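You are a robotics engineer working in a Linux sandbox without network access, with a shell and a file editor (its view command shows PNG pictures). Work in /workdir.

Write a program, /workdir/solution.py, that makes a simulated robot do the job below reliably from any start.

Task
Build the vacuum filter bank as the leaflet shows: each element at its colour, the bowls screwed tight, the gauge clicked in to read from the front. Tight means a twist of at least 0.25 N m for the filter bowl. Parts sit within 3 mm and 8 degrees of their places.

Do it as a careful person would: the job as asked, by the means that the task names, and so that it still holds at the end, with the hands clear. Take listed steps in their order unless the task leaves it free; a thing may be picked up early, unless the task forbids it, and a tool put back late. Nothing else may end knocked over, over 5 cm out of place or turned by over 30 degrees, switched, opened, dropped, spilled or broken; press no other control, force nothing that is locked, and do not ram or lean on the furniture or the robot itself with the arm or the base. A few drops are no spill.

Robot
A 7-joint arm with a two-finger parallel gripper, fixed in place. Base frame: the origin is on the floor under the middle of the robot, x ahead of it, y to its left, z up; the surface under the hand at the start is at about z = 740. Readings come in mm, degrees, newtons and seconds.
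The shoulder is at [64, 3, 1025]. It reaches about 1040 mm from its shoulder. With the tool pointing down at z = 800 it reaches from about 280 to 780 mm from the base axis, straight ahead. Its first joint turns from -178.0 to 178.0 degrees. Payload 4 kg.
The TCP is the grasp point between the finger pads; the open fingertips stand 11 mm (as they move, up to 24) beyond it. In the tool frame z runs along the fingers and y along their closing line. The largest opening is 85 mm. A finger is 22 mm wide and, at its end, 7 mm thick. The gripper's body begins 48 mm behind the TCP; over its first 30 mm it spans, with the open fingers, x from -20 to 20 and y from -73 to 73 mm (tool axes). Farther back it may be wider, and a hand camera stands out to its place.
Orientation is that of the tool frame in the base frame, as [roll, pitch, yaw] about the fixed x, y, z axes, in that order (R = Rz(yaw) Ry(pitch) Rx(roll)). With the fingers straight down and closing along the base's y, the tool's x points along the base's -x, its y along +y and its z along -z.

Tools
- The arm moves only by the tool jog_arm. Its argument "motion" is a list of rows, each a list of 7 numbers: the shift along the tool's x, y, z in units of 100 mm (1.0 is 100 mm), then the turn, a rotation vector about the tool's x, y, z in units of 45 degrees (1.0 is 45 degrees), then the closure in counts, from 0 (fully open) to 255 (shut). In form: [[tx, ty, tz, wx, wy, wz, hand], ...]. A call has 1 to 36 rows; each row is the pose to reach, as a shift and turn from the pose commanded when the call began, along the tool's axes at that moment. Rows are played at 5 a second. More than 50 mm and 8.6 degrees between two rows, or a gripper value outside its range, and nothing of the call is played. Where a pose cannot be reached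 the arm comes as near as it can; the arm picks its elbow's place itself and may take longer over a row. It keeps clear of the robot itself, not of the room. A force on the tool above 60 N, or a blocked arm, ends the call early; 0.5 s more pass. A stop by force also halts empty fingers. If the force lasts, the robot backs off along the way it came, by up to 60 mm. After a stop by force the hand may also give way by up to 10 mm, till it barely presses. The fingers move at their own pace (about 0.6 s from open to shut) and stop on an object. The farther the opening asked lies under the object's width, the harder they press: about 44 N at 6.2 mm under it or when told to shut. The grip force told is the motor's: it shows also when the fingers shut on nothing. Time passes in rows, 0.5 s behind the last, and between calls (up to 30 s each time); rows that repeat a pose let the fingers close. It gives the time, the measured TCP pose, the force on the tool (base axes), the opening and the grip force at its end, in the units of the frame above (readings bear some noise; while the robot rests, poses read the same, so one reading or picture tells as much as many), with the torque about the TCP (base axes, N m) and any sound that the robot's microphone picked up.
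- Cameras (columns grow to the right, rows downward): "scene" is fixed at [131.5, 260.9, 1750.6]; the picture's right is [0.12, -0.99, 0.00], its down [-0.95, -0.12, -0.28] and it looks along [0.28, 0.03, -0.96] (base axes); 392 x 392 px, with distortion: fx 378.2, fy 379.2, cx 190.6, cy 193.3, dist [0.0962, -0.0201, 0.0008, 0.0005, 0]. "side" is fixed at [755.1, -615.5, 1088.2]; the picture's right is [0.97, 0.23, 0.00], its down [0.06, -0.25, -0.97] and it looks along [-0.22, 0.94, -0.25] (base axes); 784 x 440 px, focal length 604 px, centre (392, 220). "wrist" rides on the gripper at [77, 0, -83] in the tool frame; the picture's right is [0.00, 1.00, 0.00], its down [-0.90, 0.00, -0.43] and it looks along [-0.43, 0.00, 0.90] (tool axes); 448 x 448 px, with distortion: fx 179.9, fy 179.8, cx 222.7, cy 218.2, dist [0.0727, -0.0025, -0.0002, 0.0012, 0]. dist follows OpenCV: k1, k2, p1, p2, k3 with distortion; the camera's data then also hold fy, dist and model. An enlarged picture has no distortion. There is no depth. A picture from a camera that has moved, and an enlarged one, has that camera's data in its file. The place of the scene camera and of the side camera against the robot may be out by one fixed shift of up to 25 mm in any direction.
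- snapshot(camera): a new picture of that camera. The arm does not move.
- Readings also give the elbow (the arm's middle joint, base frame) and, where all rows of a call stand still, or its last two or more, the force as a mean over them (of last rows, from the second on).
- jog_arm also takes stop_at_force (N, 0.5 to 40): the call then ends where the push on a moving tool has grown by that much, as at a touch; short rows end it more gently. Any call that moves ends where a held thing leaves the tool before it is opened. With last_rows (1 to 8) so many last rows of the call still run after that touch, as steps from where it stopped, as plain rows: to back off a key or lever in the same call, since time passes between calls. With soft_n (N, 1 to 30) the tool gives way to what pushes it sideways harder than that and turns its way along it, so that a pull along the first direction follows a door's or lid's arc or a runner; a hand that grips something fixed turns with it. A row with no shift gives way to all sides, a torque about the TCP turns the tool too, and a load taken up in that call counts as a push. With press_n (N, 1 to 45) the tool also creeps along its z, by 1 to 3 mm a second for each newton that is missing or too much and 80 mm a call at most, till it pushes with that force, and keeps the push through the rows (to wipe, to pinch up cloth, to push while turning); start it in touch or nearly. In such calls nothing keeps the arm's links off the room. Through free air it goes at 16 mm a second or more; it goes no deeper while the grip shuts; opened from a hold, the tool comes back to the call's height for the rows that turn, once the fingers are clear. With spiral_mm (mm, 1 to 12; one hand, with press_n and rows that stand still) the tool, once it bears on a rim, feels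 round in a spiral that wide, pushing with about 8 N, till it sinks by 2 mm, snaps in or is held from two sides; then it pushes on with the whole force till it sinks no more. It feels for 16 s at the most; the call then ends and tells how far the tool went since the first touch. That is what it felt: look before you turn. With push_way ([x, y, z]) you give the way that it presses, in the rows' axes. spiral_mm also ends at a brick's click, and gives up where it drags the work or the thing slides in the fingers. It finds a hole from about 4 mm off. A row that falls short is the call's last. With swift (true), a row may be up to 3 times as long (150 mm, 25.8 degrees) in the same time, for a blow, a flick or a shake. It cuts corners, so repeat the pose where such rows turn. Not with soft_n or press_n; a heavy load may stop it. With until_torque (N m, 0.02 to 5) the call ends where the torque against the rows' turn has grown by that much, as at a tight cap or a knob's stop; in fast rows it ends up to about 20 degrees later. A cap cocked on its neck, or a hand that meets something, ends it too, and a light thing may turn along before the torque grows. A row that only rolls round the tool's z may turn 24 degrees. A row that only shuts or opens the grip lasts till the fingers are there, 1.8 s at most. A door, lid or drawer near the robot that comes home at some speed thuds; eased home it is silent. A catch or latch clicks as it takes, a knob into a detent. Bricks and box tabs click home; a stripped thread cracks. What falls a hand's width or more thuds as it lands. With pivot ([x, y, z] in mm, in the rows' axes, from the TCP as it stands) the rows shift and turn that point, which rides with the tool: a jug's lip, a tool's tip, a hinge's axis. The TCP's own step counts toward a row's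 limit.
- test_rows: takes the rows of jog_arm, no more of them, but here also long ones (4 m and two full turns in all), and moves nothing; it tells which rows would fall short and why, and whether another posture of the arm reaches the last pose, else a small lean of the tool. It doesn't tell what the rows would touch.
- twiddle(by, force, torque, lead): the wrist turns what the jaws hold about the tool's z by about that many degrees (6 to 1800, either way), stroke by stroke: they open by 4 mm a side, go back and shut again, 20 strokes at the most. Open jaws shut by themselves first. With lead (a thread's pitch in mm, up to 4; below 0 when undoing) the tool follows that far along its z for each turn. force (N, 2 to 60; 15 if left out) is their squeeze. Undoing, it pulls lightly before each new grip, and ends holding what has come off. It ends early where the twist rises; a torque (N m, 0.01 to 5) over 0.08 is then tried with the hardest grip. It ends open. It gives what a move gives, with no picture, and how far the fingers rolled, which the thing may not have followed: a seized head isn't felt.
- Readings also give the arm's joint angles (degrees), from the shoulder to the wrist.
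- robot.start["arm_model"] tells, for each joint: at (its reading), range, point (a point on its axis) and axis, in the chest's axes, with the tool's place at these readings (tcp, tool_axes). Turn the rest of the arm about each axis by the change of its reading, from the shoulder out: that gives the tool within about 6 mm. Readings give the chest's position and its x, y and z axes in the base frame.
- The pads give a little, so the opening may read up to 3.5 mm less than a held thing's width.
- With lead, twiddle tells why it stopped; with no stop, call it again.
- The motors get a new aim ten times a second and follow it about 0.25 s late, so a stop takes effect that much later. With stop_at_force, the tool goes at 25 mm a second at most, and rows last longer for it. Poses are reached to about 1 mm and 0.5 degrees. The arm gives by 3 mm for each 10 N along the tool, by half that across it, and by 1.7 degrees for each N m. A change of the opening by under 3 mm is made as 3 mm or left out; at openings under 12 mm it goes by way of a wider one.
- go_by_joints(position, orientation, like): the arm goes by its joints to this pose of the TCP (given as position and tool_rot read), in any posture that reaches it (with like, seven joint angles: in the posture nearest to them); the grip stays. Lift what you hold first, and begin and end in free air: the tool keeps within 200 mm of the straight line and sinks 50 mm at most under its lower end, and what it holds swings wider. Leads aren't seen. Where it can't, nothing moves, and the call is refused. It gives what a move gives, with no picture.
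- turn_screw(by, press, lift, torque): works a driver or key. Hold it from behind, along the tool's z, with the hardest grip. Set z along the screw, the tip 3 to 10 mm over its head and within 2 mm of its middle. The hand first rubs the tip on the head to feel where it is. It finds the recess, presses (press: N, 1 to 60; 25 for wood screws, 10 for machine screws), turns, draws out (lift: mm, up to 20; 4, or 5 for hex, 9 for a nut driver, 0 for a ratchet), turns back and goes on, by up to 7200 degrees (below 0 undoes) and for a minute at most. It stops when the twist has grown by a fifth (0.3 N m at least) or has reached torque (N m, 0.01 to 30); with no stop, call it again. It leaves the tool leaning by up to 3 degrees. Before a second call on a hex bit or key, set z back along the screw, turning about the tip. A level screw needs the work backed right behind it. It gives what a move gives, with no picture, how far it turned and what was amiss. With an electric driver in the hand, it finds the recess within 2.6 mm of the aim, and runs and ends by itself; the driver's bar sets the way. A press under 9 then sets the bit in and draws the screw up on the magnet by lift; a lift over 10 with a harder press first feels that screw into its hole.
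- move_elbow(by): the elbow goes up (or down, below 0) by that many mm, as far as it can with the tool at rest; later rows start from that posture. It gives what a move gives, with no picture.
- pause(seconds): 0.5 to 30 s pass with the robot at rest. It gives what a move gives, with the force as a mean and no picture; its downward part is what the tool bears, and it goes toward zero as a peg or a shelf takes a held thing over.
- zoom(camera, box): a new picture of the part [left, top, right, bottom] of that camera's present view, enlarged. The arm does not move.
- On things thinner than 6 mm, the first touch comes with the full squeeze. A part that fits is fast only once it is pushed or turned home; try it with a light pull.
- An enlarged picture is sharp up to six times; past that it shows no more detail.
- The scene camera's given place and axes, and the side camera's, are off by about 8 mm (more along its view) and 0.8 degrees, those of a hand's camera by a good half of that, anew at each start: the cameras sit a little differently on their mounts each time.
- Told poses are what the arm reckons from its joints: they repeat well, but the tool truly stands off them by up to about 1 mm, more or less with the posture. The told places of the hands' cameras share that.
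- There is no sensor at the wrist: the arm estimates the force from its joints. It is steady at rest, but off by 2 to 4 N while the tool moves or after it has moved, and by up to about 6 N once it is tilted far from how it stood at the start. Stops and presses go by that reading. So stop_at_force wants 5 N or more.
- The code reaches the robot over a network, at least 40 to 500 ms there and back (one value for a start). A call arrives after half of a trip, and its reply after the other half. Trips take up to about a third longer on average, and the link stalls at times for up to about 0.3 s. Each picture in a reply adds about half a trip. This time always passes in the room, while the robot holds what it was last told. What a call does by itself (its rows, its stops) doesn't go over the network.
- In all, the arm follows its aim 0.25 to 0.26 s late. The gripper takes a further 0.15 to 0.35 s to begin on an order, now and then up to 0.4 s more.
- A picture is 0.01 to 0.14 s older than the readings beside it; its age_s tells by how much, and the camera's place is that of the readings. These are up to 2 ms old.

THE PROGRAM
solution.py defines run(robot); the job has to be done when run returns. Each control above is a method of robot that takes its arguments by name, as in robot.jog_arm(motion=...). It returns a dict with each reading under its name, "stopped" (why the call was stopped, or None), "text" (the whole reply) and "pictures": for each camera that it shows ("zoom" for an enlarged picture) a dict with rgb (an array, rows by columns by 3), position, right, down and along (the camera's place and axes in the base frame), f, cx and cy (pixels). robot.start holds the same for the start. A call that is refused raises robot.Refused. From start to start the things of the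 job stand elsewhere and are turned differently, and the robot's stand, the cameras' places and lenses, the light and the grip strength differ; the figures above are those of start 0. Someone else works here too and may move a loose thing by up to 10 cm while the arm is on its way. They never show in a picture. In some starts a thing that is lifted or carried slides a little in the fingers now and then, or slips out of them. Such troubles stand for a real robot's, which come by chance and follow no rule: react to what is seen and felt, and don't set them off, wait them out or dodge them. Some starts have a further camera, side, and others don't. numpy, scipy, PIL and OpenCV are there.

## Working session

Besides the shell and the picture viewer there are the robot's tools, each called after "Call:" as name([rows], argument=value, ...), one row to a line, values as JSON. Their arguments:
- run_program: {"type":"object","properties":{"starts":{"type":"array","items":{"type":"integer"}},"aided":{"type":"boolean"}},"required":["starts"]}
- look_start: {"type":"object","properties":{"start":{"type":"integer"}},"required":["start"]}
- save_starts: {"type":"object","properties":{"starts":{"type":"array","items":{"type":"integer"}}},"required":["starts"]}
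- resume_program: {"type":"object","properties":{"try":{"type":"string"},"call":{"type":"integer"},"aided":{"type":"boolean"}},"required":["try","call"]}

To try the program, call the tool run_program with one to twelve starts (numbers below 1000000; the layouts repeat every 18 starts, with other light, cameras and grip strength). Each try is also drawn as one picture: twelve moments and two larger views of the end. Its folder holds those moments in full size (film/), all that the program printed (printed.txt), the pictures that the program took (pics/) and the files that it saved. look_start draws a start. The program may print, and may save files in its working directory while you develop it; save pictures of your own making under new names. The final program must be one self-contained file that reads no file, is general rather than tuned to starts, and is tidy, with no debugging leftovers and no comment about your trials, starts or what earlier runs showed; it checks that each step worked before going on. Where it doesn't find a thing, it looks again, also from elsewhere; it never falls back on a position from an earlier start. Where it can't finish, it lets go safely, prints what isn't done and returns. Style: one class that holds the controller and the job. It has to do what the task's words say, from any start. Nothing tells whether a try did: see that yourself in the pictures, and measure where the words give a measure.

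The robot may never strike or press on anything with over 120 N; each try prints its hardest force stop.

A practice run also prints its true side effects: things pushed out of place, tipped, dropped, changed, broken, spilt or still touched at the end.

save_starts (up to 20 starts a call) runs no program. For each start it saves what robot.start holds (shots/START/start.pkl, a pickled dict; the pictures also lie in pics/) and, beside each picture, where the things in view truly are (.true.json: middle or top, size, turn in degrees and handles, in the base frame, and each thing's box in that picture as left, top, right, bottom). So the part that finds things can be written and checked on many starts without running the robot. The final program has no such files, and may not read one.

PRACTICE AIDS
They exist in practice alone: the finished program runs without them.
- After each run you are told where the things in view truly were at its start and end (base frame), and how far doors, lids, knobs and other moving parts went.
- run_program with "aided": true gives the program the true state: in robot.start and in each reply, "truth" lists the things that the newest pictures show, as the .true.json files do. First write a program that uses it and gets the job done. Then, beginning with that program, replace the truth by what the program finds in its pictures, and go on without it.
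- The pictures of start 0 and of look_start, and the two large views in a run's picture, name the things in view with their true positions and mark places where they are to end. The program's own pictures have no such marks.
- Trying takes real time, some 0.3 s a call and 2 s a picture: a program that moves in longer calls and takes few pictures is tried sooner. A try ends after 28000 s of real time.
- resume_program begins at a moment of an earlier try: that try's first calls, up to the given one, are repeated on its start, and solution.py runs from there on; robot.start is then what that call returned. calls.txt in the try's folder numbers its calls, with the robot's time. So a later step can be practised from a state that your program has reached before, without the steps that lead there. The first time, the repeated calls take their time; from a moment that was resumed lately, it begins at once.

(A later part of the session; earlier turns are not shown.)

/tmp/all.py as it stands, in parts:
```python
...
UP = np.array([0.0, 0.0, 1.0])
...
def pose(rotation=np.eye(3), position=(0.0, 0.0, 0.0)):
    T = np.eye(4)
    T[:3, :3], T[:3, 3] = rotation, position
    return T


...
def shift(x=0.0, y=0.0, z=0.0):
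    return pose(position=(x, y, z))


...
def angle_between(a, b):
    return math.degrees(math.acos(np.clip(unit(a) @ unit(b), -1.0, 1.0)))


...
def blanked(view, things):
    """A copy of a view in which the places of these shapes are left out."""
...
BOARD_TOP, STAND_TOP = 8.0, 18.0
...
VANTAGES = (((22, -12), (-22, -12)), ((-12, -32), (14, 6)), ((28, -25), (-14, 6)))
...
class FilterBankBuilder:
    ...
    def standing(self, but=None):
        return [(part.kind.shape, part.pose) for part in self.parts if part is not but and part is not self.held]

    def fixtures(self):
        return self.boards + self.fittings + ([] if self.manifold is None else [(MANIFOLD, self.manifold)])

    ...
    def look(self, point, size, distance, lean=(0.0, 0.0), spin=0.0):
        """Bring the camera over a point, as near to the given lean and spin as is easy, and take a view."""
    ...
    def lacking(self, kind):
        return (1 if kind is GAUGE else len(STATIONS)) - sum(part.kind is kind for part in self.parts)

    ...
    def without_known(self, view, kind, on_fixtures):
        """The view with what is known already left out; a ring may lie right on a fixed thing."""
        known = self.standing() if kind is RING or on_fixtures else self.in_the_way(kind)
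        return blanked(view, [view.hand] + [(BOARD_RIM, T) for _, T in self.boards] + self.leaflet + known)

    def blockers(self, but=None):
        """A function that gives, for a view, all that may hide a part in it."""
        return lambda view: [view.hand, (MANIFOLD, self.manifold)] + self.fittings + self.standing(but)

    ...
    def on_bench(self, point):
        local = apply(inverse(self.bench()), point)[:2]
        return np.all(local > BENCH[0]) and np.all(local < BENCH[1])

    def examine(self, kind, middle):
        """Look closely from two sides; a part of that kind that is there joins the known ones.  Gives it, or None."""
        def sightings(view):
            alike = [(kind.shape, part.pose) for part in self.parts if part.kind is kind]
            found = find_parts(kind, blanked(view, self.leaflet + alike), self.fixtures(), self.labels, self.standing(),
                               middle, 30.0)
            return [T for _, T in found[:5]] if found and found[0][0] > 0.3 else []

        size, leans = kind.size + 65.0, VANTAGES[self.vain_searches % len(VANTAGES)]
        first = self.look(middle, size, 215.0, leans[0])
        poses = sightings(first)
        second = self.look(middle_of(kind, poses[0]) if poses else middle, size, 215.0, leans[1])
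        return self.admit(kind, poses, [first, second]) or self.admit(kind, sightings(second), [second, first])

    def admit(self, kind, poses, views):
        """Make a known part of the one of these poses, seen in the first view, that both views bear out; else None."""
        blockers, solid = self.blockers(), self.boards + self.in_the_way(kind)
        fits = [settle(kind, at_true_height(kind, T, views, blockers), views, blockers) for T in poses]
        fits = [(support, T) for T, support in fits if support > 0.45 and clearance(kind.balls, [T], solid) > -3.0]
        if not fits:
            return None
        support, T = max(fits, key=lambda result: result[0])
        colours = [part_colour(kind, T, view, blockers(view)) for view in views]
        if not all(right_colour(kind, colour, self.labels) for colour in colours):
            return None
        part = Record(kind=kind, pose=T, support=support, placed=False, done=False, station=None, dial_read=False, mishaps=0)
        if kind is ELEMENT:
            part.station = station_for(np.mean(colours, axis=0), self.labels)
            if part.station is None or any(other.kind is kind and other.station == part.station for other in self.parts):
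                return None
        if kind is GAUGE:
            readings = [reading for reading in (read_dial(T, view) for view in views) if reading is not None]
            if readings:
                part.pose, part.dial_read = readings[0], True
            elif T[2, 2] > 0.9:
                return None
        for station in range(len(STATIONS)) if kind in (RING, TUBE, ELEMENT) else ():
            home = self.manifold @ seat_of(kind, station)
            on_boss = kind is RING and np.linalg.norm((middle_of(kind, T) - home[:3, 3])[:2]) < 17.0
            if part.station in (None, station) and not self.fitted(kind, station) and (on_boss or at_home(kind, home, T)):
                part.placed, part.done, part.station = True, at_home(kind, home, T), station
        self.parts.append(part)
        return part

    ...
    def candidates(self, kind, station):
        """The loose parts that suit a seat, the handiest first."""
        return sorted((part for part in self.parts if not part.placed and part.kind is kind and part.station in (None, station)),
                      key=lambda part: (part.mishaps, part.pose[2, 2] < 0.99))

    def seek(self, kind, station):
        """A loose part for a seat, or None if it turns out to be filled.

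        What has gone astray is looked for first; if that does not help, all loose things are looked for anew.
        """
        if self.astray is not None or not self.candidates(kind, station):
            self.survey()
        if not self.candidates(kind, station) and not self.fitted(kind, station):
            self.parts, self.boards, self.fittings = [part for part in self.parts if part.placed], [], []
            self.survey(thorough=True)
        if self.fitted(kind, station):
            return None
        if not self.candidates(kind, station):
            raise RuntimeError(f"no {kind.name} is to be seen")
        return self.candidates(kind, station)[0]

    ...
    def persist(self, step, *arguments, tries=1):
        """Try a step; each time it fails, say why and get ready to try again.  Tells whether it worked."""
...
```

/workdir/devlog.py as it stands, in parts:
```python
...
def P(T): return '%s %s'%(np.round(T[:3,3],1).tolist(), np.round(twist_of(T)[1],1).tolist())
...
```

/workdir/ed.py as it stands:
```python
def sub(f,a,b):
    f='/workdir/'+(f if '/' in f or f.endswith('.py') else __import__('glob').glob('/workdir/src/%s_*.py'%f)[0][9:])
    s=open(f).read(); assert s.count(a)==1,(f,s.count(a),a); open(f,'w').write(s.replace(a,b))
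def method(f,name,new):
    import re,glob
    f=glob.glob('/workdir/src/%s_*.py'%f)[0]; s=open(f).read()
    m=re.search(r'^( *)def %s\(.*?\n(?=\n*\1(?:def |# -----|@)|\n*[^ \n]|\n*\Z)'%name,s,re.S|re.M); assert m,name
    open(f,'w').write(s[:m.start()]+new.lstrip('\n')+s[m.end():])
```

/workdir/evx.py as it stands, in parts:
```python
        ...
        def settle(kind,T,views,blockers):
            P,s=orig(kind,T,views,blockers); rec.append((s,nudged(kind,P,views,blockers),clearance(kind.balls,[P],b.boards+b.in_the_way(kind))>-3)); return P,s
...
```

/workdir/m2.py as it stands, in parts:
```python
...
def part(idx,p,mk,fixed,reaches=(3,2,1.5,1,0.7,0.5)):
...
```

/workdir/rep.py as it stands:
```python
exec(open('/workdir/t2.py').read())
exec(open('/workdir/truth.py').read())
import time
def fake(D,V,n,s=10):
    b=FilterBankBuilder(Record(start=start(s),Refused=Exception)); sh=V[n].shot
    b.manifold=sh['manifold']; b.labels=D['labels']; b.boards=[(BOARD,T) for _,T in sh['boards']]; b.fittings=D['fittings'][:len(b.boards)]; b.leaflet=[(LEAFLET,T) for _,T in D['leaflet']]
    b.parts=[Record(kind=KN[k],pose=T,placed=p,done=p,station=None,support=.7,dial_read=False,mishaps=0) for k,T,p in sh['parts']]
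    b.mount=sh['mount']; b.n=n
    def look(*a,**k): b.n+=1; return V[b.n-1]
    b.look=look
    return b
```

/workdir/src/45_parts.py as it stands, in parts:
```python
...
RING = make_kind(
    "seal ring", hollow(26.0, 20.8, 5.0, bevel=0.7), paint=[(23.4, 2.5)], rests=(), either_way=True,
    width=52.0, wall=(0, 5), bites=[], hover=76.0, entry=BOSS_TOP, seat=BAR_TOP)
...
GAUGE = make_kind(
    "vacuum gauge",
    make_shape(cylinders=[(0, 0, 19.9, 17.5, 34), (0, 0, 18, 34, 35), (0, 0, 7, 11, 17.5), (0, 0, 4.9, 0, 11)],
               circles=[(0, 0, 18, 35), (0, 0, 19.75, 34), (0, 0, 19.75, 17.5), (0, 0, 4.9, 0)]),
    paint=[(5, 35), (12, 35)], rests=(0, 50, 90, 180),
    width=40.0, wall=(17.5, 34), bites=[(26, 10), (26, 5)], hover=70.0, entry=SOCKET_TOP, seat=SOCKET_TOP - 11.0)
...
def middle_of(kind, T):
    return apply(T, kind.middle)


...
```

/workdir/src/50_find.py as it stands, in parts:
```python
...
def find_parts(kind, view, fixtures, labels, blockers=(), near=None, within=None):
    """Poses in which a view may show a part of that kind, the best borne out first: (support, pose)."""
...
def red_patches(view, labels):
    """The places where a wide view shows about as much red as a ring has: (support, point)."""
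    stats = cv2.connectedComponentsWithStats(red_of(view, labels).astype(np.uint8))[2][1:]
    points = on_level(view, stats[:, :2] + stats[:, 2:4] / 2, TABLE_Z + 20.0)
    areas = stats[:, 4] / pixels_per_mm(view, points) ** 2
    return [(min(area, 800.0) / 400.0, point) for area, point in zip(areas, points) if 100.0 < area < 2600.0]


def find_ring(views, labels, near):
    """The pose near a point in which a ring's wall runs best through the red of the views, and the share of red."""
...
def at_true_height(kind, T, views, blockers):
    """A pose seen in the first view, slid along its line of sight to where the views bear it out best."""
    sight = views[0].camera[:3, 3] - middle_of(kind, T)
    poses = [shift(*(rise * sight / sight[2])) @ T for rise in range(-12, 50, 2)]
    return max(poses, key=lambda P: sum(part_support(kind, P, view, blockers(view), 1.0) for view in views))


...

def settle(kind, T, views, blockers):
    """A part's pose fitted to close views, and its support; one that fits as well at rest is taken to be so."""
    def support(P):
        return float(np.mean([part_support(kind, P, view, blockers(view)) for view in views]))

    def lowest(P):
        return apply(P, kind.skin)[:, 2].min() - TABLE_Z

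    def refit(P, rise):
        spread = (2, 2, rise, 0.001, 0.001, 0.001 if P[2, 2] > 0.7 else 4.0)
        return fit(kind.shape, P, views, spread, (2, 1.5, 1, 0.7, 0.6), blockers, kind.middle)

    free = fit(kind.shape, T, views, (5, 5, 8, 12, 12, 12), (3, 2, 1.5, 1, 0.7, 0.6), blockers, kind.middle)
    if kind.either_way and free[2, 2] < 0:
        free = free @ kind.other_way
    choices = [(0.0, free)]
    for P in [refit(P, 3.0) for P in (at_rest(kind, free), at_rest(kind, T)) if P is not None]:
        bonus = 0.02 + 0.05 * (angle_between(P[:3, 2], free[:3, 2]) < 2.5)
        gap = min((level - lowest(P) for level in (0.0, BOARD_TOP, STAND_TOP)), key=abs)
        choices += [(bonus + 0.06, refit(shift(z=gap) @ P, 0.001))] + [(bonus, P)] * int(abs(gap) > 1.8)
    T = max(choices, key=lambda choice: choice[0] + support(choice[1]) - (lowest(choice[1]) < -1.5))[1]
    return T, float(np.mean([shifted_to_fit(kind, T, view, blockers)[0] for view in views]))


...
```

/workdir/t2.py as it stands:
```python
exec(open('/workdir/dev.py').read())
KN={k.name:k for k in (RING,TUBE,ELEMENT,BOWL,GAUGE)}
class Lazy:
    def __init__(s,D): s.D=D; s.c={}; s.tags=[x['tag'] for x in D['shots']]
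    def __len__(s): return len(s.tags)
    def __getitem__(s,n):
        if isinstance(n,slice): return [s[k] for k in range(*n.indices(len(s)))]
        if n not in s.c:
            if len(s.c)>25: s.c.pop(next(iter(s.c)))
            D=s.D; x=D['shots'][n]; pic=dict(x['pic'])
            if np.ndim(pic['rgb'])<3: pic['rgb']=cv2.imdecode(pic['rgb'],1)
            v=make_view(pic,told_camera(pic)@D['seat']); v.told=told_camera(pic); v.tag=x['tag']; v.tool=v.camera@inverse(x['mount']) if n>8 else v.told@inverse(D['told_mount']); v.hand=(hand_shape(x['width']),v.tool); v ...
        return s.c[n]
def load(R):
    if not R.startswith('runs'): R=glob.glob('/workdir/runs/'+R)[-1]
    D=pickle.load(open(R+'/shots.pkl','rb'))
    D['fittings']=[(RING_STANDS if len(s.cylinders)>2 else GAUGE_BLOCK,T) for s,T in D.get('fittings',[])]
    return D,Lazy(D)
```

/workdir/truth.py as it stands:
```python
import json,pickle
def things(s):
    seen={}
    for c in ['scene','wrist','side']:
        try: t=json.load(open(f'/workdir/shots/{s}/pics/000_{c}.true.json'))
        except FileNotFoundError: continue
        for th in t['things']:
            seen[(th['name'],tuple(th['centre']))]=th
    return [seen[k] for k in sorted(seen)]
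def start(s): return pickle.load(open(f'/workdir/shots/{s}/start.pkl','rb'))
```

```bash
cd /workdir && cat > /tmp/e1.py <<'EOF'
exec(open('/workdir/ed.py').read())
method('75','collect','''
    def sightings(self, kind, view):
        """Where a wide view may show a part of that kind: (support, point)."""
        if kind is RING:
            return red_patches(view, self.labels)
        return [(support, middle_of(kind, T)) for support, T in find_parts(kind, view, self.fixtures(), self.labels)]

    def collect(self, kind, views, tried, least, most, on_fixtures):
        """Examine up to so many sightings of a kind in wide views, the likeliest first, till none of it is lacking."""
        if not self.lacking(kind):
            return
        sightings = [found for view in views for found in self.sightings(kind, self.without_known(view, kind, on_fixtures))]
        for support, middle in sorted(sightings, key=lambda sighting: -sighting[0]):
            taken = tried + [middle_of(part.kind, part.pose) for part in self.parts
                             if not part.placed and (part.kind is RING) == (kind is RING)]
            if support < least or not self.lacking(kind) or not most:
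                break
            if self.on_bench(middle) and all(np.linalg.norm((middle - other)[:2]) > 0.4 * kind.width + 8 for other in taken):
                tried.append(middle)
                most -= 1
                self.persist(self.examine, kind, middle, tries=2)
''')
method('75','examine','''
    def examine(self, kind, middle):
        """Look closely from two sides; a part of that kind that is there joins the known ones.  Gives it, or None."""
        known = self.leaflet + [(kind.shape, part.pose) for part in self.parts if part.kind is kind]
        leans = VANTAGES[self.vain_searches % len(VANTAGES)]
        if kind is RING:
            views = [self.look(middle, kind.size + 80.0, 215.0, lean) for lean in leans]
            T, redness = find_ring([blanked(view, known) for view in views], self.labels, middle)
            return self.admit(kind, [T], views) if redness > 0.4 else None

        def shown_by(view):
            found = find_parts(kind, blanked(view, known), self.fixtures(), self.labels, self.standing(), middle, 30.0)
            return [T for _, T in found[:5]] if found and found[0][0] > 0.3 else []

        def ranged(poses, *views):
            return self.admit(kind, [at_true_height(kind, T, views, self.blockers()) for T in poses], views)

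        first = self.look(middle, kind.size + 65.0, 215.0, leans[0])
        poses = shown_by(first)
        second = self.look(middle_of(kind, poses[0]) if poses else middle, kind.size + 65.0, 215.0, leans[1])
        return ranged(poses, first, second) or ranged(shown_by(second), second, first)
''')
sub('75','''"""Make a known part of the one of these poses, seen in the first view, that both views bear out; else None."""''','''"""Make a known part of the one of these poses that the views bear out best; gives it, or None."""''')
sub('75','settle(kind, at_true_height(kind, T, views, blockers), views, blockers)','settle(kind, T, views, blockers)')
sub('50','''        bonus = 0.02 + 0.05 * (angle_between(P[:3, 2], free[:3, 2]) < 2.5)
        gap = min((level - lowest(P) for level in (0.0, BOARD_TOP, STAND_TOP)), key=abs)
        choices += [(bonus + 0.06, refit(shift(z=gap) @ P, 0.001))] + [(bonus, P)] * int(abs(gap) > 1.8)
''','''        true = angle_between(P[:3, 2], free[:3, 2]) < 2.5
        gap = min((level - lowest(P) for level in (0.0, BOARD_TOP, STAND_TOP)), key=abs)
        bonus, resting = 0.02 + 0.05 * true, 0.3 if true and abs(gap) < 2.3 and kind is not GAUGE else 0.06
        choices += [(bonus + resting, refit(shift(z=gap) @ P, 0.001))] + [(bonus, P)] * int(abs(gap) > 1.8)
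''')
sub('90','''        if not self.candidates(kind, station):
            raise RuntimeError(f"no {kind.name} is to be seen")''','''        if not self.candidates(kind, station):
            self.vain_searches += 1
            raise RuntimeError(f"no {kind.name} is to be seen")''')
EOF
python3 /tmp/e1.py; cat dev.py | head -40; cat evx.py; grep -n "examine seal" runs/045_start65/log.txt runs/045_start49/log.txt | cut -c1-200 | head -40
```

```text
import pickle,glob,sys
from scipy.optimize import least_squares
open('/tmp/all.py','w').write(''.join(open(f).read() for f in sorted(glob.glob('/workdir/src/[0-9]*.py'))))
exec(compile(open('/tmp/all.py').read(),'/tmp/all.py','exec'))
def overlay(view,items,scale=2):
    im=cv2.resize(np.clip(view.rgb*(150/np.percentile(view.rgb,85)),0,255).astype(np.uint8),None,fx=scale,fy=scale,interpolation=cv2.INTER_CUBIC)
    for shape,T in items:
        P,Tn,vis=outline(shape,apply(inverse(T),view.camera[:3,3]))
        for u in project(view,apply(T,P[vis])):
            if np.abs(u).max()<5000: cv2.circle(im,tuple(int(round(x)) for x in (u+0.5)*scale-0.5),1,(255,0,255),-1)
    return im
def save(path,ims,cols):
    h=max(i.shape[0] for i in ims); w=max(i.shape[1] for i in ims); rows=(len(ims)+cols-1)//cols
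    W=np.zeros((h*rows,w*cols,3),np.uint8)
    for k,i in enumerate(ims): W[h*(k//cols):h*(k//cols)+i.shape[0],w*(k%cols):w*(k%cols)+i.shape[1]]=i
    cv2.imwrite(path,W[...,::-1])
def dimfit(views,build,par,free,reaches,verbose=True):
    """par: dict; build(par)->list of (shape,T,view indices); camera correction in par c0..c5"""
    told=[v.told for v in views]
    def cam(p,i): return told[i]@shift(p['c0'],p['c1'],p['c2'])@turn(p['c3'],p['c4'],p['c5'])
    for reach in reaches:
        obs=[]
        for i,v in enumerate(views): v.camera=cam(par,i)
        for k,(shape,T,idx) in enumerate(build(par)):
            for i in idx:
                v=views[i]; eye=apply(inverse(T),v.camera[:3,3]); P,Tn,vis=outline(shape,eye)
                px,n=edge_normals(v,apply(T,P),Tn@T[:3,:3].T); vis&=inside(v,px,8)
                if vis.sum()<3: continue
                ppm=v.focal[0]/np.linalg.norm(eye)
                off,w=nearest_edges(v,px[vis],n[vis],max(2,reach*ppm))
                obs.append((k,i,vis,px[vis]+off[:,None]*n[vis],n[vis],w/ppm))
        def res(x):
            p=dict(par); p.update(zip(free,x)); B=build(p); out=[]
            for k,i,vis,tg,n,w in obs:
                shape,T,_=B[k]; c=cam(p,i); P,_,_=outline(shape,apply(inverse(T),c[:3,3]))
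                out.append(((project(views[i],apply(T,P[vis]),c)-tg)*n).sum(1)*w)
            return np.concatenate(out+[0.003*(x-x0)])
        x0=np.array([par[f] for f in free],float)
        r=least_squares(lambda d:res(x0+d),0*x0,loss='cauchy',f_scale=max(0.12,reach/4),max_nfev=8); par.update(zip(free,x0+np.clip(r.x,-reach,reach)))
        if verbose: print(reach,'med',np.median(np.abs(r.fun)).round(3))
# replay of two-view examines: plain and nudged support
exec(open('/workdir/rep.py').read())
import re
def nudged(kind,T,views,blockers,s=1.0):
    return np.mean([part_support(kind,fit(kind.shape,T,[v],(s,s,.01,.01,.01,.01),(1.5,1,.7,.5),blockers),v,blockers(v)) for v in views])
orig=settle
for R in sys.argv[1:]:
    D,V=load(R); prev=-9
    for l in open('/workdir/runs/%s/log.txt'%R):
        m=re.match(r'\[ *\d+ c\d+ #(\d+)\] examine (.*?) \[(.*?)\] -> (.*)',l)
        if not m: continue
        n=int(m[1]); two=V.tags[n-1]=='examine' and n-1!=prev; prev=n
        if not two: continue
        kind=KN[m[2]]; mid=np.array([float(x) for x in m[3].split()]); found=m[4]!='None'
        if found and kind is not BOWL and float(re.search(r"tilt', [\d.]+, ([\d.]+)",l)[1])>0.66: continue
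        b=fake(D,V,n-1); rec=[]
        def settle(kind,T,views,blockers):
            P,s=orig(kind,T,views,blockers); rec.append((s,nudged(kind,P,views,blockers),clearance(kind.balls,[P],b.boards+b.in_the_way(kind))>-3)); return P,s
        b.examine(kind,mid)
        ok=[r for r in rec if r[2]] or [(0,0,0)]
        print(R,n,kind.name,found,'%.2f %.2f'%(max(r[0] for r in ok),max(r[1] for r in ok)),flush=True)
runs/045_start65/log.txt:7:[ 103 c34 #15] examine seal ring [382. 320. 760.] -> ([381.8, 320.2, 760.5], 'tilt', 0.0, 0.94, None, False, False)
runs/045_start65/log.txt:9:[ 122 c40 #17] examine seal ring [382. 405. 760.] -> ([381.7, 405.2, 760.5], 'tilt', 0.0, 0.92, None, False, False)
runs/045_start65/log.txt:10:[ 134 c44 #19] examine seal ring [381. 235. 759.] -> ([381.8, 235.1, 760.5], 'tilt', 0.0, 0.94, None, False, False)
runs/045_start65/log.txt:39:[ 316 c104 #46] examine seal ring [400. 278. 761.] -> ([401.4, 277.9, 762.1], 'tilt', 27.3, 0.88, None, False, False)
runs/045_start49/log.txt:6:[ 105 c36 #16] examine seal ring [125. 628. 758.] -> ([125.0, 627.6, 760.5], 'tilt', 0.0, 0.87, None, False, False)
runs/045_start49/log.txt:7:[ 115 c40 #18] examine seal ring [185. 567. 757.] -> ([185.4, 567.3, 760.5], 'tilt', 0.0, 0.86, None, False, False)
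runs/045_start49/log.txt:8:[ 126 c44 #20] examine seal ring [245. 506. 755.] -> ([245.4, 507.5, 760.5], 'tilt', 0.0, 0.88, None, False, False)
runs/045_start49/log.txt:55:[ 430 c162 #65] examine seal ring [226. 511. 759.] -> ([225.8, 511.7, 757.9], 'tilt', 19.6, 0.87, None, False, False)
runs/045_start49/log.txt:92:[ 529 c212 #81] examine seal ring [518. 387. 783.] -> ([518.2, 387.2, 781.9], 'tilt', 24.0, 0.86, None, False, False)
runs/045_start49/log.txt:102:[ 558 c225 #85] examine seal ring [518. 387. 783.] -> ([518.2, 387.1, 781.5], 'tilt', 23.7, 0.86, None, False, False)
runs/045_start49/log.txt:112:[ 588 c238 #89] examine seal ring [518. 387. 783.] -> ([518.3, 387.0, 781.5], 'tilt', 23.8, 0.87, None, False, False)
runs/045_start49/log.txt:121:[ 625 c252 #93] examine seal ring [520. 388. 774.] -> ([520.3, 388.3, 780.0], 'tilt', 19.7, 0.86, None, False, False)
runs/045_start49/log.txt:130:[ 638 c258 #96] examine seal ring [520. 388. 775.] -> ([520.4, 388.5, 780.2], 'tilt', 20.2, 0.87, None, False, False)
```

```bash
cd /workdir && cat > evr.py <<'EOF'
exec(open('/workdir/rep.py').read())
import re
cv2.setNumThreads(1)
for R in sys.argv[1:]:
    D,V=load(R); prev=-9
    for l in open('/workdir/runs/%s/log.txt'%R):
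        m=re.match(r'\[ *\d+ c\d+ #(\d+)\] examine (.*?) \[(.*?)\] -> (.*)',l)
        if not m: continue
        n=int(m[1]); two=V.tags[n-1]=='examine' and n-1!=prev; prev=n
        if not two or m[2]!='seal ring': continue
        kind=KN[m[2]]; mid=np.array([float(x) for x in m[3].split()])
        b=fake(D,V,n-1); t=time.process_time(); p=b.examine(kind,mid+(4,-4,0))
        print(R,n,m[4][:46],'=>',p and (middle_of(kind,p.pose).round(1).tolist(),round(angle_between(p.pose[:3,2],UP),1),round(p.support,2),p.placed),'%.1fs'%(time.process_time()-t),flush=True)
EOF
nproc; (for r in 045_start49 045_start65 044_start52 045_start52 044_start49 045_start70; do python3 evr.py $r > /tmp/evr_$r.txt 2>&1 & done; wait); cat /tmp/evr_*.txt; ./lg 045_start65 300 520 200 | head -50
```

```text
2
044_start49 16 ([125.0, 627.7, 760.5], 'tilt', 0.0, 0.86, Non => ([125.0, 627.7, 760.5], 0.0, 0.86, False) 0.9s
044_start49 18 ([185.3, 567.4, 760.5], 'tilt', 0.0, 0.84, Non => ([185.3, 567.4, 760.5], 0.0, 0.84, False) 0.8s
044_start49 20 ([245.2, 507.7, 759.6], 'tilt', 0.2, 0.9, None => ([245.4, 507.5, 760.5], 0.0, 0.86, False) 0.9s
044_start52 14 ([381.5, 84.2, 760.5], 'tilt', 0.0, 0.94, None => ([381.5, 84.2, 760.5], 0.0, 0.94, False) 0.8s
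044_start52 16 ([381.7, 254.3, 760.5], 'tilt', 0.0, 0.94, Non => ([381.7, 254.3, 760.5], 0.0, 0.93, False) 0.8s
044_start52 18 ([381.3, 169.8, 761.6], 'tilt', 0.6, 0.94, Non => ([381.6, 169.4, 760.5], 0.0, 0.94, False) 0.8s
044_start52 56 ([379.7, 171.3, 761.9], 'tilt', 0.7, 0.93, Non => ([380.0, 170.8, 760.5], 0.0, 0.93, False) 0.8s
045_start49 16 ([125.0, 627.6, 760.5], 'tilt', 0.0, 0.87, Non => ([125.0, 627.6, 760.5], 0.0, 0.87, False) 0.8s
045_start49 18 ([185.4, 567.3, 760.5], 'tilt', 0.0, 0.86, Non => ([185.4, 567.3, 760.5], 0.0, 0.86, False) 0.8s
045_start49 20 ([245.4, 507.5, 760.5], 'tilt', 0.0, 0.88, Non => ([245.4, 507.5, 760.5], 0.0, 0.88, False) 0.9s
045_start49 65 ([225.8, 511.7, 757.9], 'tilt', 19.6, 0.87, No => ([225.8, 511.7, 757.9], 19.6, 0.86, False) 0.6s
045_start49 81 ([518.2, 387.2, 781.9], 'tilt', 24.0, 0.86, No => ([518.2, 387.2, 781.9], 24.0, 0.86, True) 0.7s
045_start49 85 ([518.2, 387.1, 781.5], 'tilt', 23.7, 0.86, No => ([518.2, 387.1, 781.5], 23.8, 0.86, True) 0.6s
045_start49 89 ([518.3, 387.0, 781.5], 'tilt', 23.8, 0.87, No => ([518.3, 387.0, 781.5], 23.8, 0.86, True) 0.6s
045_start49 93 ([520.3, 388.3, 780.0], 'tilt', 19.7, 0.86, No => ([520.3, 388.3, 780.0], 19.8, 0.86, True) 0.6s
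045_start49 96 ([520.4, 388.5, 780.2], 'tilt', 20.2, 0.87, No => ([520.4, 388.5, 780.1], 20.7, 0.86, True) 0.5s
045_start52 14 ([381.5, 169.1, 760.5], 'tilt', 0.0, 0.94, Non => ([381.5, 169.1, 760.5], 0.0, 0.94, False) 0.8s
045_start52 16 ([381.6, 84.3, 760.5], 'tilt', 0.0, 0.94, None => ([381.6, 84.3, 760.5], 0.0, 0.93, False) 0.8s
045_start52 18 ([381.3, 254.6, 761.6], 'tilt', 0.7, 0.94, Non => ([381.6, 254.4, 760.5], 0.0, 0.94, False) 0.8s
045_start65 15 ([381.8, 320.2, 760.5], 'tilt', 0.0, 0.94, Non => ([381.8, 320.2, 760.5], 0.0, 0.93, False) 0.8s
045_start65 17 ([381.7, 405.2, 760.5], 'tilt', 0.0, 0.92, Non => ([381.7, 405.2, 760.5], 0.0, 0.92, False) 0.8s
045_start65 19 ([381.8, 235.1, 760.5], 'tilt', 0.0, 0.94, Non => ([381.8, 235.1, 760.5], 0.0, 0.94, False) 0.8s
045_start65 46 ([401.4, 277.9, 762.1], 'tilt', 27.3, 0.88, No => ([401.4, 277.9, 762.1], 27.3, 0.88, False) 0.5s
045_start70 14 ([381.8, 170.0, 760.5], 'tilt', 0.0, 0.94, Non => ([381.8, 170.0, 760.5], 0.0, 0.94, False) 0.8s
045_start70 16 ([381.7, 254.8, 760.5], 'tilt', 0.0, 0.94, Non => ([381.7, 254.8, 760.5], 0.0, 0.94, False) 0.8s
045_start70 18 ([381.7, 84.8, 760.5], 'tilt', 0.0, 0.94, None => ([381.7, 84.8, 760.5], 0.0, 0.94, False) 0.9s
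[ 304 c98 #43]    ! [390.7, 317.6, 894.9] F [-1.4, 1.1, 0.2] w 0.0 stopped in row 8: the held thing left the tool; the commanded pose is now the measured one
[ 304 c98 #43] forget seal ring
[ 304 c98 #43] !! TROUBLE in install : the seal ring has left the hand 
[ 304 c98 #43] == install seal ring 0
[ 304 c98 #43] survey begins {} [398.5578137 289.1329745 740.       ]
[ 316 c104 #46] examine seal ring [400. 278. 761.] -> ([401.4, 277.9, 762.1], 'tilt', 27.3, 0.88, None, False, False)
[ 316 c104 #46] survey: boards [(True, array([448., 320.])), (False, array([ 440., -299.]))] lacking [0, 0, 0, 0, 0]
[ 316 c104 #46] grip seal ring at [382. 405. 758.] stance [55, 511, 778, -32, -5, 10] lean 0.0 w 9.0 True 0.2s
[ 322 c106 #47] confirm 0.89 [-0.3, 0.2, -0.0]
[ 332 c110 #48] ref moved 0.79 [0.35, 1.08, 0.26] w 9.1 38.1
[ 344 c114 #49] hold 0.82 foot moved [-0.09, 0.01, 0.27] y 18.61 swing [0.1, -0.3, -0.1] w 9.1 37.5
[ 344 c114 #49] track 0.88 [0.3, -0.5, 0.0] [-0.0, 0.0, -0.0]
[ 347 c116 #50] hold 0.82 foot moved [-0.07, 0.08, 0.2] y 18.69 swing [-0.1, -0.1, 0.1] w 9.1 38.1
[ 347 c116 #50] track 0.88 [0.1, 0.3, 0.0] [-0.0, 0.0, -0.0]
[ 364 c123 #50]    ! [478.3, 98.3, 796.5] F [-0.8, -0.6, 2.4] w 43.8 stopped in row 15: TOUCH
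[ 366 c125 #51] track 0.9 [-0.0, -0.1, -0.0] [-0.0, 0.0, -0.0]
[ 366 c125 #51] measure seal ring 0 False 0.52 [0.5, 0.1, -0.7] [0.3, 0.6, -0.0]
[ 379 c131 #52] track 0.86 [-0.3, 0.3, -0.1] [-0.0, 0.0, 0.1]
[ 379 c131 #52] measure seal ring 0 True 0.46 [0.0, -0.1, -0.7] [0.5, -1.6, 0.0]
[ 379 c131 #52] == install seal ring 1
[ 379 c131 #52] grip seal ring at [382. 235. 758.] stance [32, 409, 778, 30, 12, 22] lean 0.0 w 9.0 True 0.3s
[ 386 c133 #53] confirm 0.89 [-0.2, 0.2, -0.0]
[ 395 c137 #54] ref moved 0.68 [0.43, -1.22, 0.06] w 8.8 37.9
[ 405 c140 #55] hold 0.82 foot moved [0.02, -0.06, 0.29] y -18.24 swing [-0.5, -0.2, 0.1] w 8.8 37.8
[ 405 c140 #55] track 0.85 [0.4, 0.6, -0.1] [-0.0, 0.0, -0.0]
[ 408 c142 #56] hold 0.8 foot moved [-0.09, -0.07, 0.18] y -18.31 swing [-0.1, -0.2, -0.0] w 8.8 37.9
[ 408 c142 #56] track 0.81 [0.0, -0.4, 0.1] [-0.0, 0.0, -0.0]
[ 426 c149 #56]    ! [479.1, 21.8, 796.8] F [-1.1, 0.1, 2.1] w 43.8 stopped in row 15: TOUCH
[ 427 c151 #57] track 0.87 [0.0, -0.4, 0.1] [-0.0, 0.0, 0.0]
[ 427 c151 #57] measure seal ring 1 True 0.59 [-0.3, -0.0, 0.2] [-2.2, -0.6, -0.0]
[ 427 c151 #57] == install seal ring 2
[ 427 c151 #57] grip seal ring at [400. 278. 760.] stance [41, 426, 792, -9, 0, 51] lean 0.0 w 9.0 True 0.0s
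[ 433 c153 #58] forget seal ring
[ 433 c153 #58] confirm 0.13 [0.0, 0.0, 0.0]
[ 433 c153 #58] !! TROUBLE in install : the seal ring is not where it was 
[ 435 c154 #58] == install seal ring 2
[ 435 c154 #58] survey begins {} [401.3550684  277.93524508 740.        ]
```

```bash
cd /workdir && ./lg 045_start65 430 620 200 | head -40; cat > /tmp/t3.py <<'EOF'
exec(open('/workdir/rep.py').read())
D,V=load('045_start65')
for n in range(58,90):
    v=V[n]
    if v.tag in('survey',):
        b=fake(D,V,n)
        print(n,v.tag,[(round(s,2),p.round().tolist()) for s,p in b.sightings(RING,b.without_known(v,RING,False))])
    else: print(n,v.tag)
EOF
python3 /tmp/t3.py
```

```text
[ 433 c153 #58] forget seal ring
[ 433 c153 #58] confirm 0.13 [0.0, 0.0, 0.0]
[ 433 c153 #58] !! TROUBLE in install : the seal ring is not where it was 
[ 435 c154 #58] == install seal ring 2
[ 435 c154 #58] survey begins {} [401.3550684  277.93524508 740.        ]
[ 547 c182 #72] survey: boards [(True, array([448., 320.])), (False, array([ 440., -299.]))] lacking [1, 0, 0, 0, 0]
[ 547 c182 #72] survey begins {'thorough': True} None
[ 584 c192 #77] examine core tube [483. 351. 771.] -> ([482.5, 351.5, 771.5], 'tilt', 0.3, 0.99, None, False, False)
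[ 596 c196 #79] examine core tube [482. 259. 771.] -> ([482.6, 259.0, 773.0], 'tilt', 0.0, 0.99, None, False, False)
[ 608 c200 #81] examine core tube [289. 298. 764.] -> ([289.7, 297.0, 765.0], 'tilt', 0.0, 0.93, None, False, False)
58 confirmTraceback (most recent call last):
  File "/tmp/t3.py", line 7, in <module>
    print(n,v.tag,[(round(s,2),p.round().tolist()) for s,p in b.sightings(RING,b.without_known(v,RING,False))])
                                                                               ~~~~~~~~~~~~~~~^^^^^^^^^^^^^^
  File "/tmp/all.py", line 1313, in without_known
    return blanked(view, [view.hand] + [(BOARD_RIM, T) for _, T in self.boards] + self.leaflet + known)
  File "/tmp/all.py", line 327, in blanked
    pieces = [box_points(low, high, 40.0) for low, high in shape.boxes]
              ~~~~~~~~~~^^^^^^^^^^^^^^^^^
  File "/tmp/all.py", line 123, in box_points
    grid = np.stack(np.meshgrid(*(np.linspace(a, b, 1 + math.ceil((b - a) / spacing)) for a, b in zip(low, high))), -1)
                    ~~~~~~~~~~~^^^^^^^^^^^^^^^^^^^^^^^^^^^^^^^^^^^^^^^^^^^^^^^^^^^^^^^^^^^^^^^^^^^^^^^^^^^^^^^^^^^
  File "/tmp/all.py", line 123, in <genexpr>
    grid = np.stack(np.meshgrid(*(np.linspace(a, b, 1 + math.ceil((b - a) / spacing)) for a, b in zip(low, high))), -1)
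                                  ~~~~~~~~~~~^^^^^^^^^^^^^^^^^^^^^^^^^^^^^^^^^^^^^^^^
    raise ValueError(
        f"Number of samples, {num}, must be non-negative."
    )
ValueError: Number of samples, -5, must be non-negative.
```

```bash
cd /workdir && grep -n "def box_points" -A8 src/30_edges.py; grep -n "def blanked" -A22 src/30_edges.py; grep -n "def rectangle" -A6 src/*.py
```

```text
10:def box_points(low, high, spacing):
11-    grid = np.stack(np.meshgrid(*(np.linspace(a, b, 1 + math.ceil((b - a) / spacing)) for a, b in zip(low, high))), -1)
12-    grid = grid.reshape(-1, 3)
13-    return grid[(np.isclose(grid, low) | np.isclose(grid, high)).any(1)]
14-
15-
16-def rectangle(x0, x1, y0, y1, z):
17-    corners = [(x0, y0, z), (x1, y0, z), (x1, y1, z), (x0, y1, z)]
18-    return list(zip(corners, corners[1:] + corners[:1]))
211:def blanked(view, things):
212-    """A copy of a view in which the places of these shapes are left out."""
213-    free = view.open.copy()
214-    for shape, T in things:
215-        pieces = [box_points(low, high, 40.0) for low, high in shape.boxes]
216-        pieces += [np.concatenate([circle_points(x, y, r, z, 16) for z in (bottom, top)])
217-                   for x, y, r, bottom, top in (*shape.cylinders, *shape.glass)]
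218-        for points in (apply(T, piece) for piece in pieces):
219-            points = points[apply(inverse(view.camera), points)[:, 2] > 20.0]
220-            if len(points):
221-                hull = cv2.convexHull(project(view, points).round().astype(np.int32))
222-                cv2.fillConvexPoly(free, hull, 0.0)
223-                cv2.polylines(free, [hull], True, 0.0, int(min(3 + 2 * pixels_per_mm(view, points.mean(0)), 15)))
224-    return Record(**{**vars(view), "open": free})
225-
226-
227-def direction_map(view, blur):
228-    """Per pixel, the direction of the edge there as a unit vector of the doubled angle; nil where flat."""
229-    xx, yy, xy = ((a * b).sum(2) for a, b in ((view.gx, view.gx), (view.gy, view.gy), (view.gx, view.gy)))
230-    field = np.dstack([xx - yy, 2 * xy]) * (view.open / (xx + yy + (1.5 * view.faint) ** 2))[..., None]
231-    field = cv2.GaussianBlur(field, (0, 0), blur)
232-    return np.pad((field[..., 0] + 1j * field[..., 1]).astype(np.complex64), 1)
233-
src/30_edges.py:16:def rectangle(x0, x1, y0, y1, z):
src/30_edges.py-17-    corners = [(x0, y0, z), (x1, y0, z), (x1, y1, z), (x0, y1, z)]
src/30_edges.py-18-    return list(zip(corners, corners[1:] + corners[:1]))
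src/30_edges.py-19-
src/30_edges.py-20-
src/30_edges.py-21-def make_shape(cylinders=(), circles=(), boxes=(), lines=(), glass=(), dome=None, bore=0.0):
src/30_edges.py-22-    """A rigid shape, by what shows in pictures.
```

```bash
cd /workdir && python3 - <<'EOF'
exec(open('/workdir/ed.py').read())
sub('30','math.ceil((b - a) / spacing)','math.ceil(abs(b - a) / spacing)')
EOF
python3 /tmp/t3.py
```

```text
58 confirm
59 survey [(np.float64(0.91), [394.0, 258.0, 760.0])]
60 survey [(np.float64(1.51), [390.0, 255.0, 760.0])]
61 survey []
62 survey []
63 survey [(np.float64(1.77), [393.0, 248.0, 760.0])]
64 survey []
65 survey [(np.float64(1.42), [389.0, 261.0, 760.0])]
66 survey []
67 survey []
68 survey [(np.float64(1.66), [398.0, 258.0, 760.0])]
69 survey []
70 survey []
71 survey []
72 survey []
73 survey [(np.float64(1.51), [390.0, 256.0, 760.0])]
74 survey []
75 survey []
76 examine
77 examine
78 examine
79 examine
80 examine
81 examine
82 examine
83 examine
84 examine
85 examine
86 examine
87 examine
88 examine
89 examine
```

```bash
cd /workdir && ./lg 045_start49 395 680 220
```

```text
[ 400 c148 #60] track 0.84 [-0.1, -0.1, 0.0] [0.0, -0.0, -0.0]
[ 400 c148 #60] measure seal ring 1 True 0.66 [0.0, -0.2, 0.4] [0.2, 0.5, -0.0]
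[ 400 c148 #60] == install seal ring 2
[ 400 c148 #60] grip seal ring at [245. 507. 758.] stance [67, 545, 778, 31, 6, 11] lean 0.0 w 9.0 True 0.1s
[ 403 c150 #61] confirm 0.83 [0.6, 0.4, -0.0]
[ 413 c154 #62] ref moved 0.68 [0.81, -0.11, -0.15] w 8.7 27.7
[ 418 c156 #62]    ! [294.0, 498.9, 892.3] F [0.0, -0.8, -1.8] w 0.0 stopped in row 6: the held thing left the tool; the commanded pose is now the measured one
[ 418 c156 #62] forget seal ring
[ 418 c156 #62] !! TROUBLE in install : the seal ring has left the hand 
[ 418 c156 #62] == install seal ring 2
[ 418 c156 #62] survey begins {} [263.44430498 503.54243711 740.        ]
[ 430 c162 #65] examine seal ring [226. 511. 759.] -> ([225.8, 511.7, 757.9], 'tilt', 19.6, 0.87, None, False, False)
[ 430 c162 #65] survey: boards [(True, array([232., 615.])), (False, array([661., 163.]))] lacking [0, 0, 0, 0, 0]
[ 430 c162 #65] grip seal ring at [227. 512. 756.] stance [69, 541, 785, 12, 2, 9] lean 0.0 w 9.0 True 0.1s
[ 436 c164 #66] confirm 0.85 [0.0, -0.0, -0.0]
[ 445 c168 #67] ref moved 0.25 [0.03, 1.41, 0.01] w 7.5 27.6
[ 453 c171 #68] hold 0.24 foot moved [-1.52, 0.1, -0.1] y -18.02 swing [-0.1, -5.2, -1.4] w 7.5 27.5
[ 453 c171 #68] track 0.75 [0.2, 0.3, 0.7] [-0.0, 0.0, 0.0]
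[ 456 c173 #69] hold 0.23 foot moved [2.06, 0.02, 2.73] y -17.99 swing [0.2, 10.5, -2.1] w 7.5 28.0
[ 456 c173 #69] track 0.71 [-0.2, 0.3, 0.1] [-0.0, 0.0, 0.0]
[ 458 c175 #70] hold 0.26 foot moved [-3.08, -1.11, -1.38] y -18.95 swing [3.8, -8.4, -1.6] w 7.5 27.2
[ 458 c175 #70] track 0.71 [-0.2, -0.5, -0.3] [-0.0, 0.0, -0.0]
[ 460 c177 #71] hold 0.29 foot moved [1.73, 0.32, 3.05] y -18.65 swing [-0.6, 7.0, -0.9] w 7.5 27.9
[ 460 c177 #71] track 0.72 [0.1, 0.0, -0.0] [0.0, 0.0, 0.0]
[ 462 c178 #71] !! TROUBLE in install : the seal ring does not keep its place in the hand 
[ 464 c179 #71] == install seal ring 2
[ 473 c182 #72] hold 0.26 foot moved [-3.31, -0.52, 1.73] y -19.09 swing [1.8, -7.2, -3.3] w 7.5 27.9
[ 473 c182 #72] track 0.87 [0.6, -0.1, -0.4] [0.0, 0.0, -0.0]
[ 475 c184 #73] hold 0.32 foot moved [0.19, 0.23, 0.35] y -18.87 swing [-0.2, 0.9, -1.4] w 7.5 28.2
[ 475 c184 #73] track 0.81 [0.0, -0.0, 0.1] [-0.0, 0.0, 0.0]
[ 491 c191 #73]    ! [522.6, 387.6, 809.8] F [-0.3, -0.9, 0.0] w 44.4 stopped in row 9: TOUCH
[ 492 c193 #74] track 0.82 [-0.5, 0.1, 0.0] [-0.0, -0.0, -0.1]
[ 492 c193 #74] measure seal ring 2 False 0.16 [0.3, -0.2, -0.7] [0.2, 0.5, -0.0]
[ 505 c199 #75] track 0.84 [0.1, -0.1, 0.1] [0.0, -0.0, 0.0]
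[ 505 c199 #75] measure seal ring 2 False 0.17 [-0.0, -0.0, -1.6] [-0.1, -0.4, 0.0]
[ 510 c201 #76] track 0.86 [-0.1, 0.2, 0.0] [-0.0, -0.0, -0.0]
[ 510 c201 #76] measure seal ring 2 False 0.28 [0.2, -0.1, 0.0] [0.7, 0.3, -0.0]
[ 513 c203 #77] track 0.83 [-0.1, -0.1, 0.1] [-0.0, 0.0, 0.0]
[ 513 c203 #77] measure seal ring 2 False 0.2 [-0.1, -0.1, 0.8] [0.6, -0.4, 0.0]
[ 516 c205 #78] track 0.86 [0.5, -0.2, -0.2] [0.0, -0.0, 0.0]
[ 516 c205 #78] measure seal ring 2 False 0.29 [-0.0, -0.0, 0.0] [0.5, -0.8, 0.0]
[ 516 c205 #78] verify seal ring False
[ 516 c205 #78] forget seal ring
[ 516 c205 #78] !! TROUBLE in install : the seal ring is not home 
[ 518 c206 #78] == install seal ring 2
[ 518 c206 #78] survey begins {} [521.82788964 388.44331587 740.        ]
[ 529 c212 #81] examine seal ring [518. 387. 783.] -> ([518.2, 387.2, 781.9], 'tilt', 24.0, 0.86, None, False, False)
[ 529 c212 #81] survey: boards [(True, array([232., 615.])), (False, array([661., 163.]))] lacking [0, 0, 0, 0, 0]
[ 529 c212 #81] grip seal ring at [519. 388. 780.] stance [43, 610, 801, -34, -2, -41] lean 0.0 w 9.0 True 0.1s
[ 534 c214 #82] confirm 0.88 [0.1, 0.3, -0.0]
[ 542 c216 #82]    ! [504.3, 417.0, 804.2] F [-0.1, -1.5, 0.8] w 16.8 stopped in row 9: TOUCH
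[ 542 c216 #82] forget seal ring
[ 542 c216 #82] !! TROUBLE in install : the hand met something on its way to the seal ring 
[ 547 c219 #82] == install seal ring 2
[ 547 c219 #82] survey begins {} [518.3080977 387.472793  740.       ]
[ 558 c225 #85] examine seal ring [518. 387. 783.] -> ([518.2, 387.1, 781.5], 'tilt', 23.7, 0.86, None, False, False)
[ 558 c225 #85] survey: boards [(True, array([232., 615.])), (False, array([661., 163.]))] lacking [0, 0, 0, 0, 0]
[ 558 c225 #85] grip seal ring at [519. 388. 779.] stance [37, 592, 801, 27, -20, 8] lean 0.0 w 9.0 True 0.3s
[ 564 c227 #86] confirm 0.87 [-0.2, 0.3, 0.0]
[ 572 c229 #86]    ! [531.6, 356.8, 804.1] F [0.8, -1.8, 0.1] w 16.8 stopped in row 9: TOUCH
[ 572 c229 #86] forget seal ring
[ 572 c229 #86] !! TROUBLE in install : the hand met something on its way to the seal ring 
[ 578 c232 #86] == install seal ring 2
[ 578 c232 #86] survey begins {} [517.93401932 387.43862961 740.        ]
[ 588 c238 #89] examine seal ring [518. 387. 783.] -> ([518.3, 387.0, 781.5], 'tilt', 23.8, 0.87, None, False, False)
[ 588 c238 #89] survey: boards [(True, array([232., 615.])), (False, array([661., 163.]))] lacking [0, 0, 0, 0, 0]
[ 588 c238 #89] grip seal ring at [519. 387. 779.] stance [43, 610, 800, -34, -2, 139] lean 0.0 w 9.0 True 0.2s
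[ 596 c240 #90] confirm 0.86 [-0.5, 0.1, -0.0]
[ 605 c243 #90] forget seal ring
[ 605 c243 #90] !! TROUBLE in install : the jaws did not shut on the seal ring 
[ 611 c246 #90] == install seal ring 2
[ 611 c246 #90] survey begins {} [517.86485793 387.12301534 740.        ]
[ 625 c252 #93] examine seal ring [520. 388. 774.] -> ([520.3, 388.3, 780.0], 'tilt', 19.7, 0.86, None, False, False)
[ 625 c252 #93] survey: boards [(True, array([232., 615.])), (False, array([661., 163.]))] lacking [0, 0, 0, 0, 0]
[ 625 c252 #93] NO GRIP seal ring 0.2s
[ 625 c252 #93] make_way seal ring
[ 625 c252 #93] forget seal ring
[ 625 c252 #93] !! TROUBLE in install : no way to take the seal ring 
[ 625 c252 #93] == install seal ring 2
[ 625 c252 #93] survey begins {} [520.32052429 388.2702717  740.        ]
[ 638 c258 #96] examine seal ring [520. 388. 775.] -> ([520.4, 388.5, 780.2], 'tilt', 20.2, 0.87, None, False, False)
[ 638 c258 #96] survey: boards [(True, array([232., 615.])), (False, array([661., 163.]))] lacking [0, 0, 0, 0, 0]
[ 638 c258 #96] NO GRIP seal ring 0.3s
[ 638 c258 #96] make_way seal ring
[ 638 c258 #96] forget seal ring
[ 638 c258 #96] !! TROUBLE in install : no way to take the seal ring 
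```

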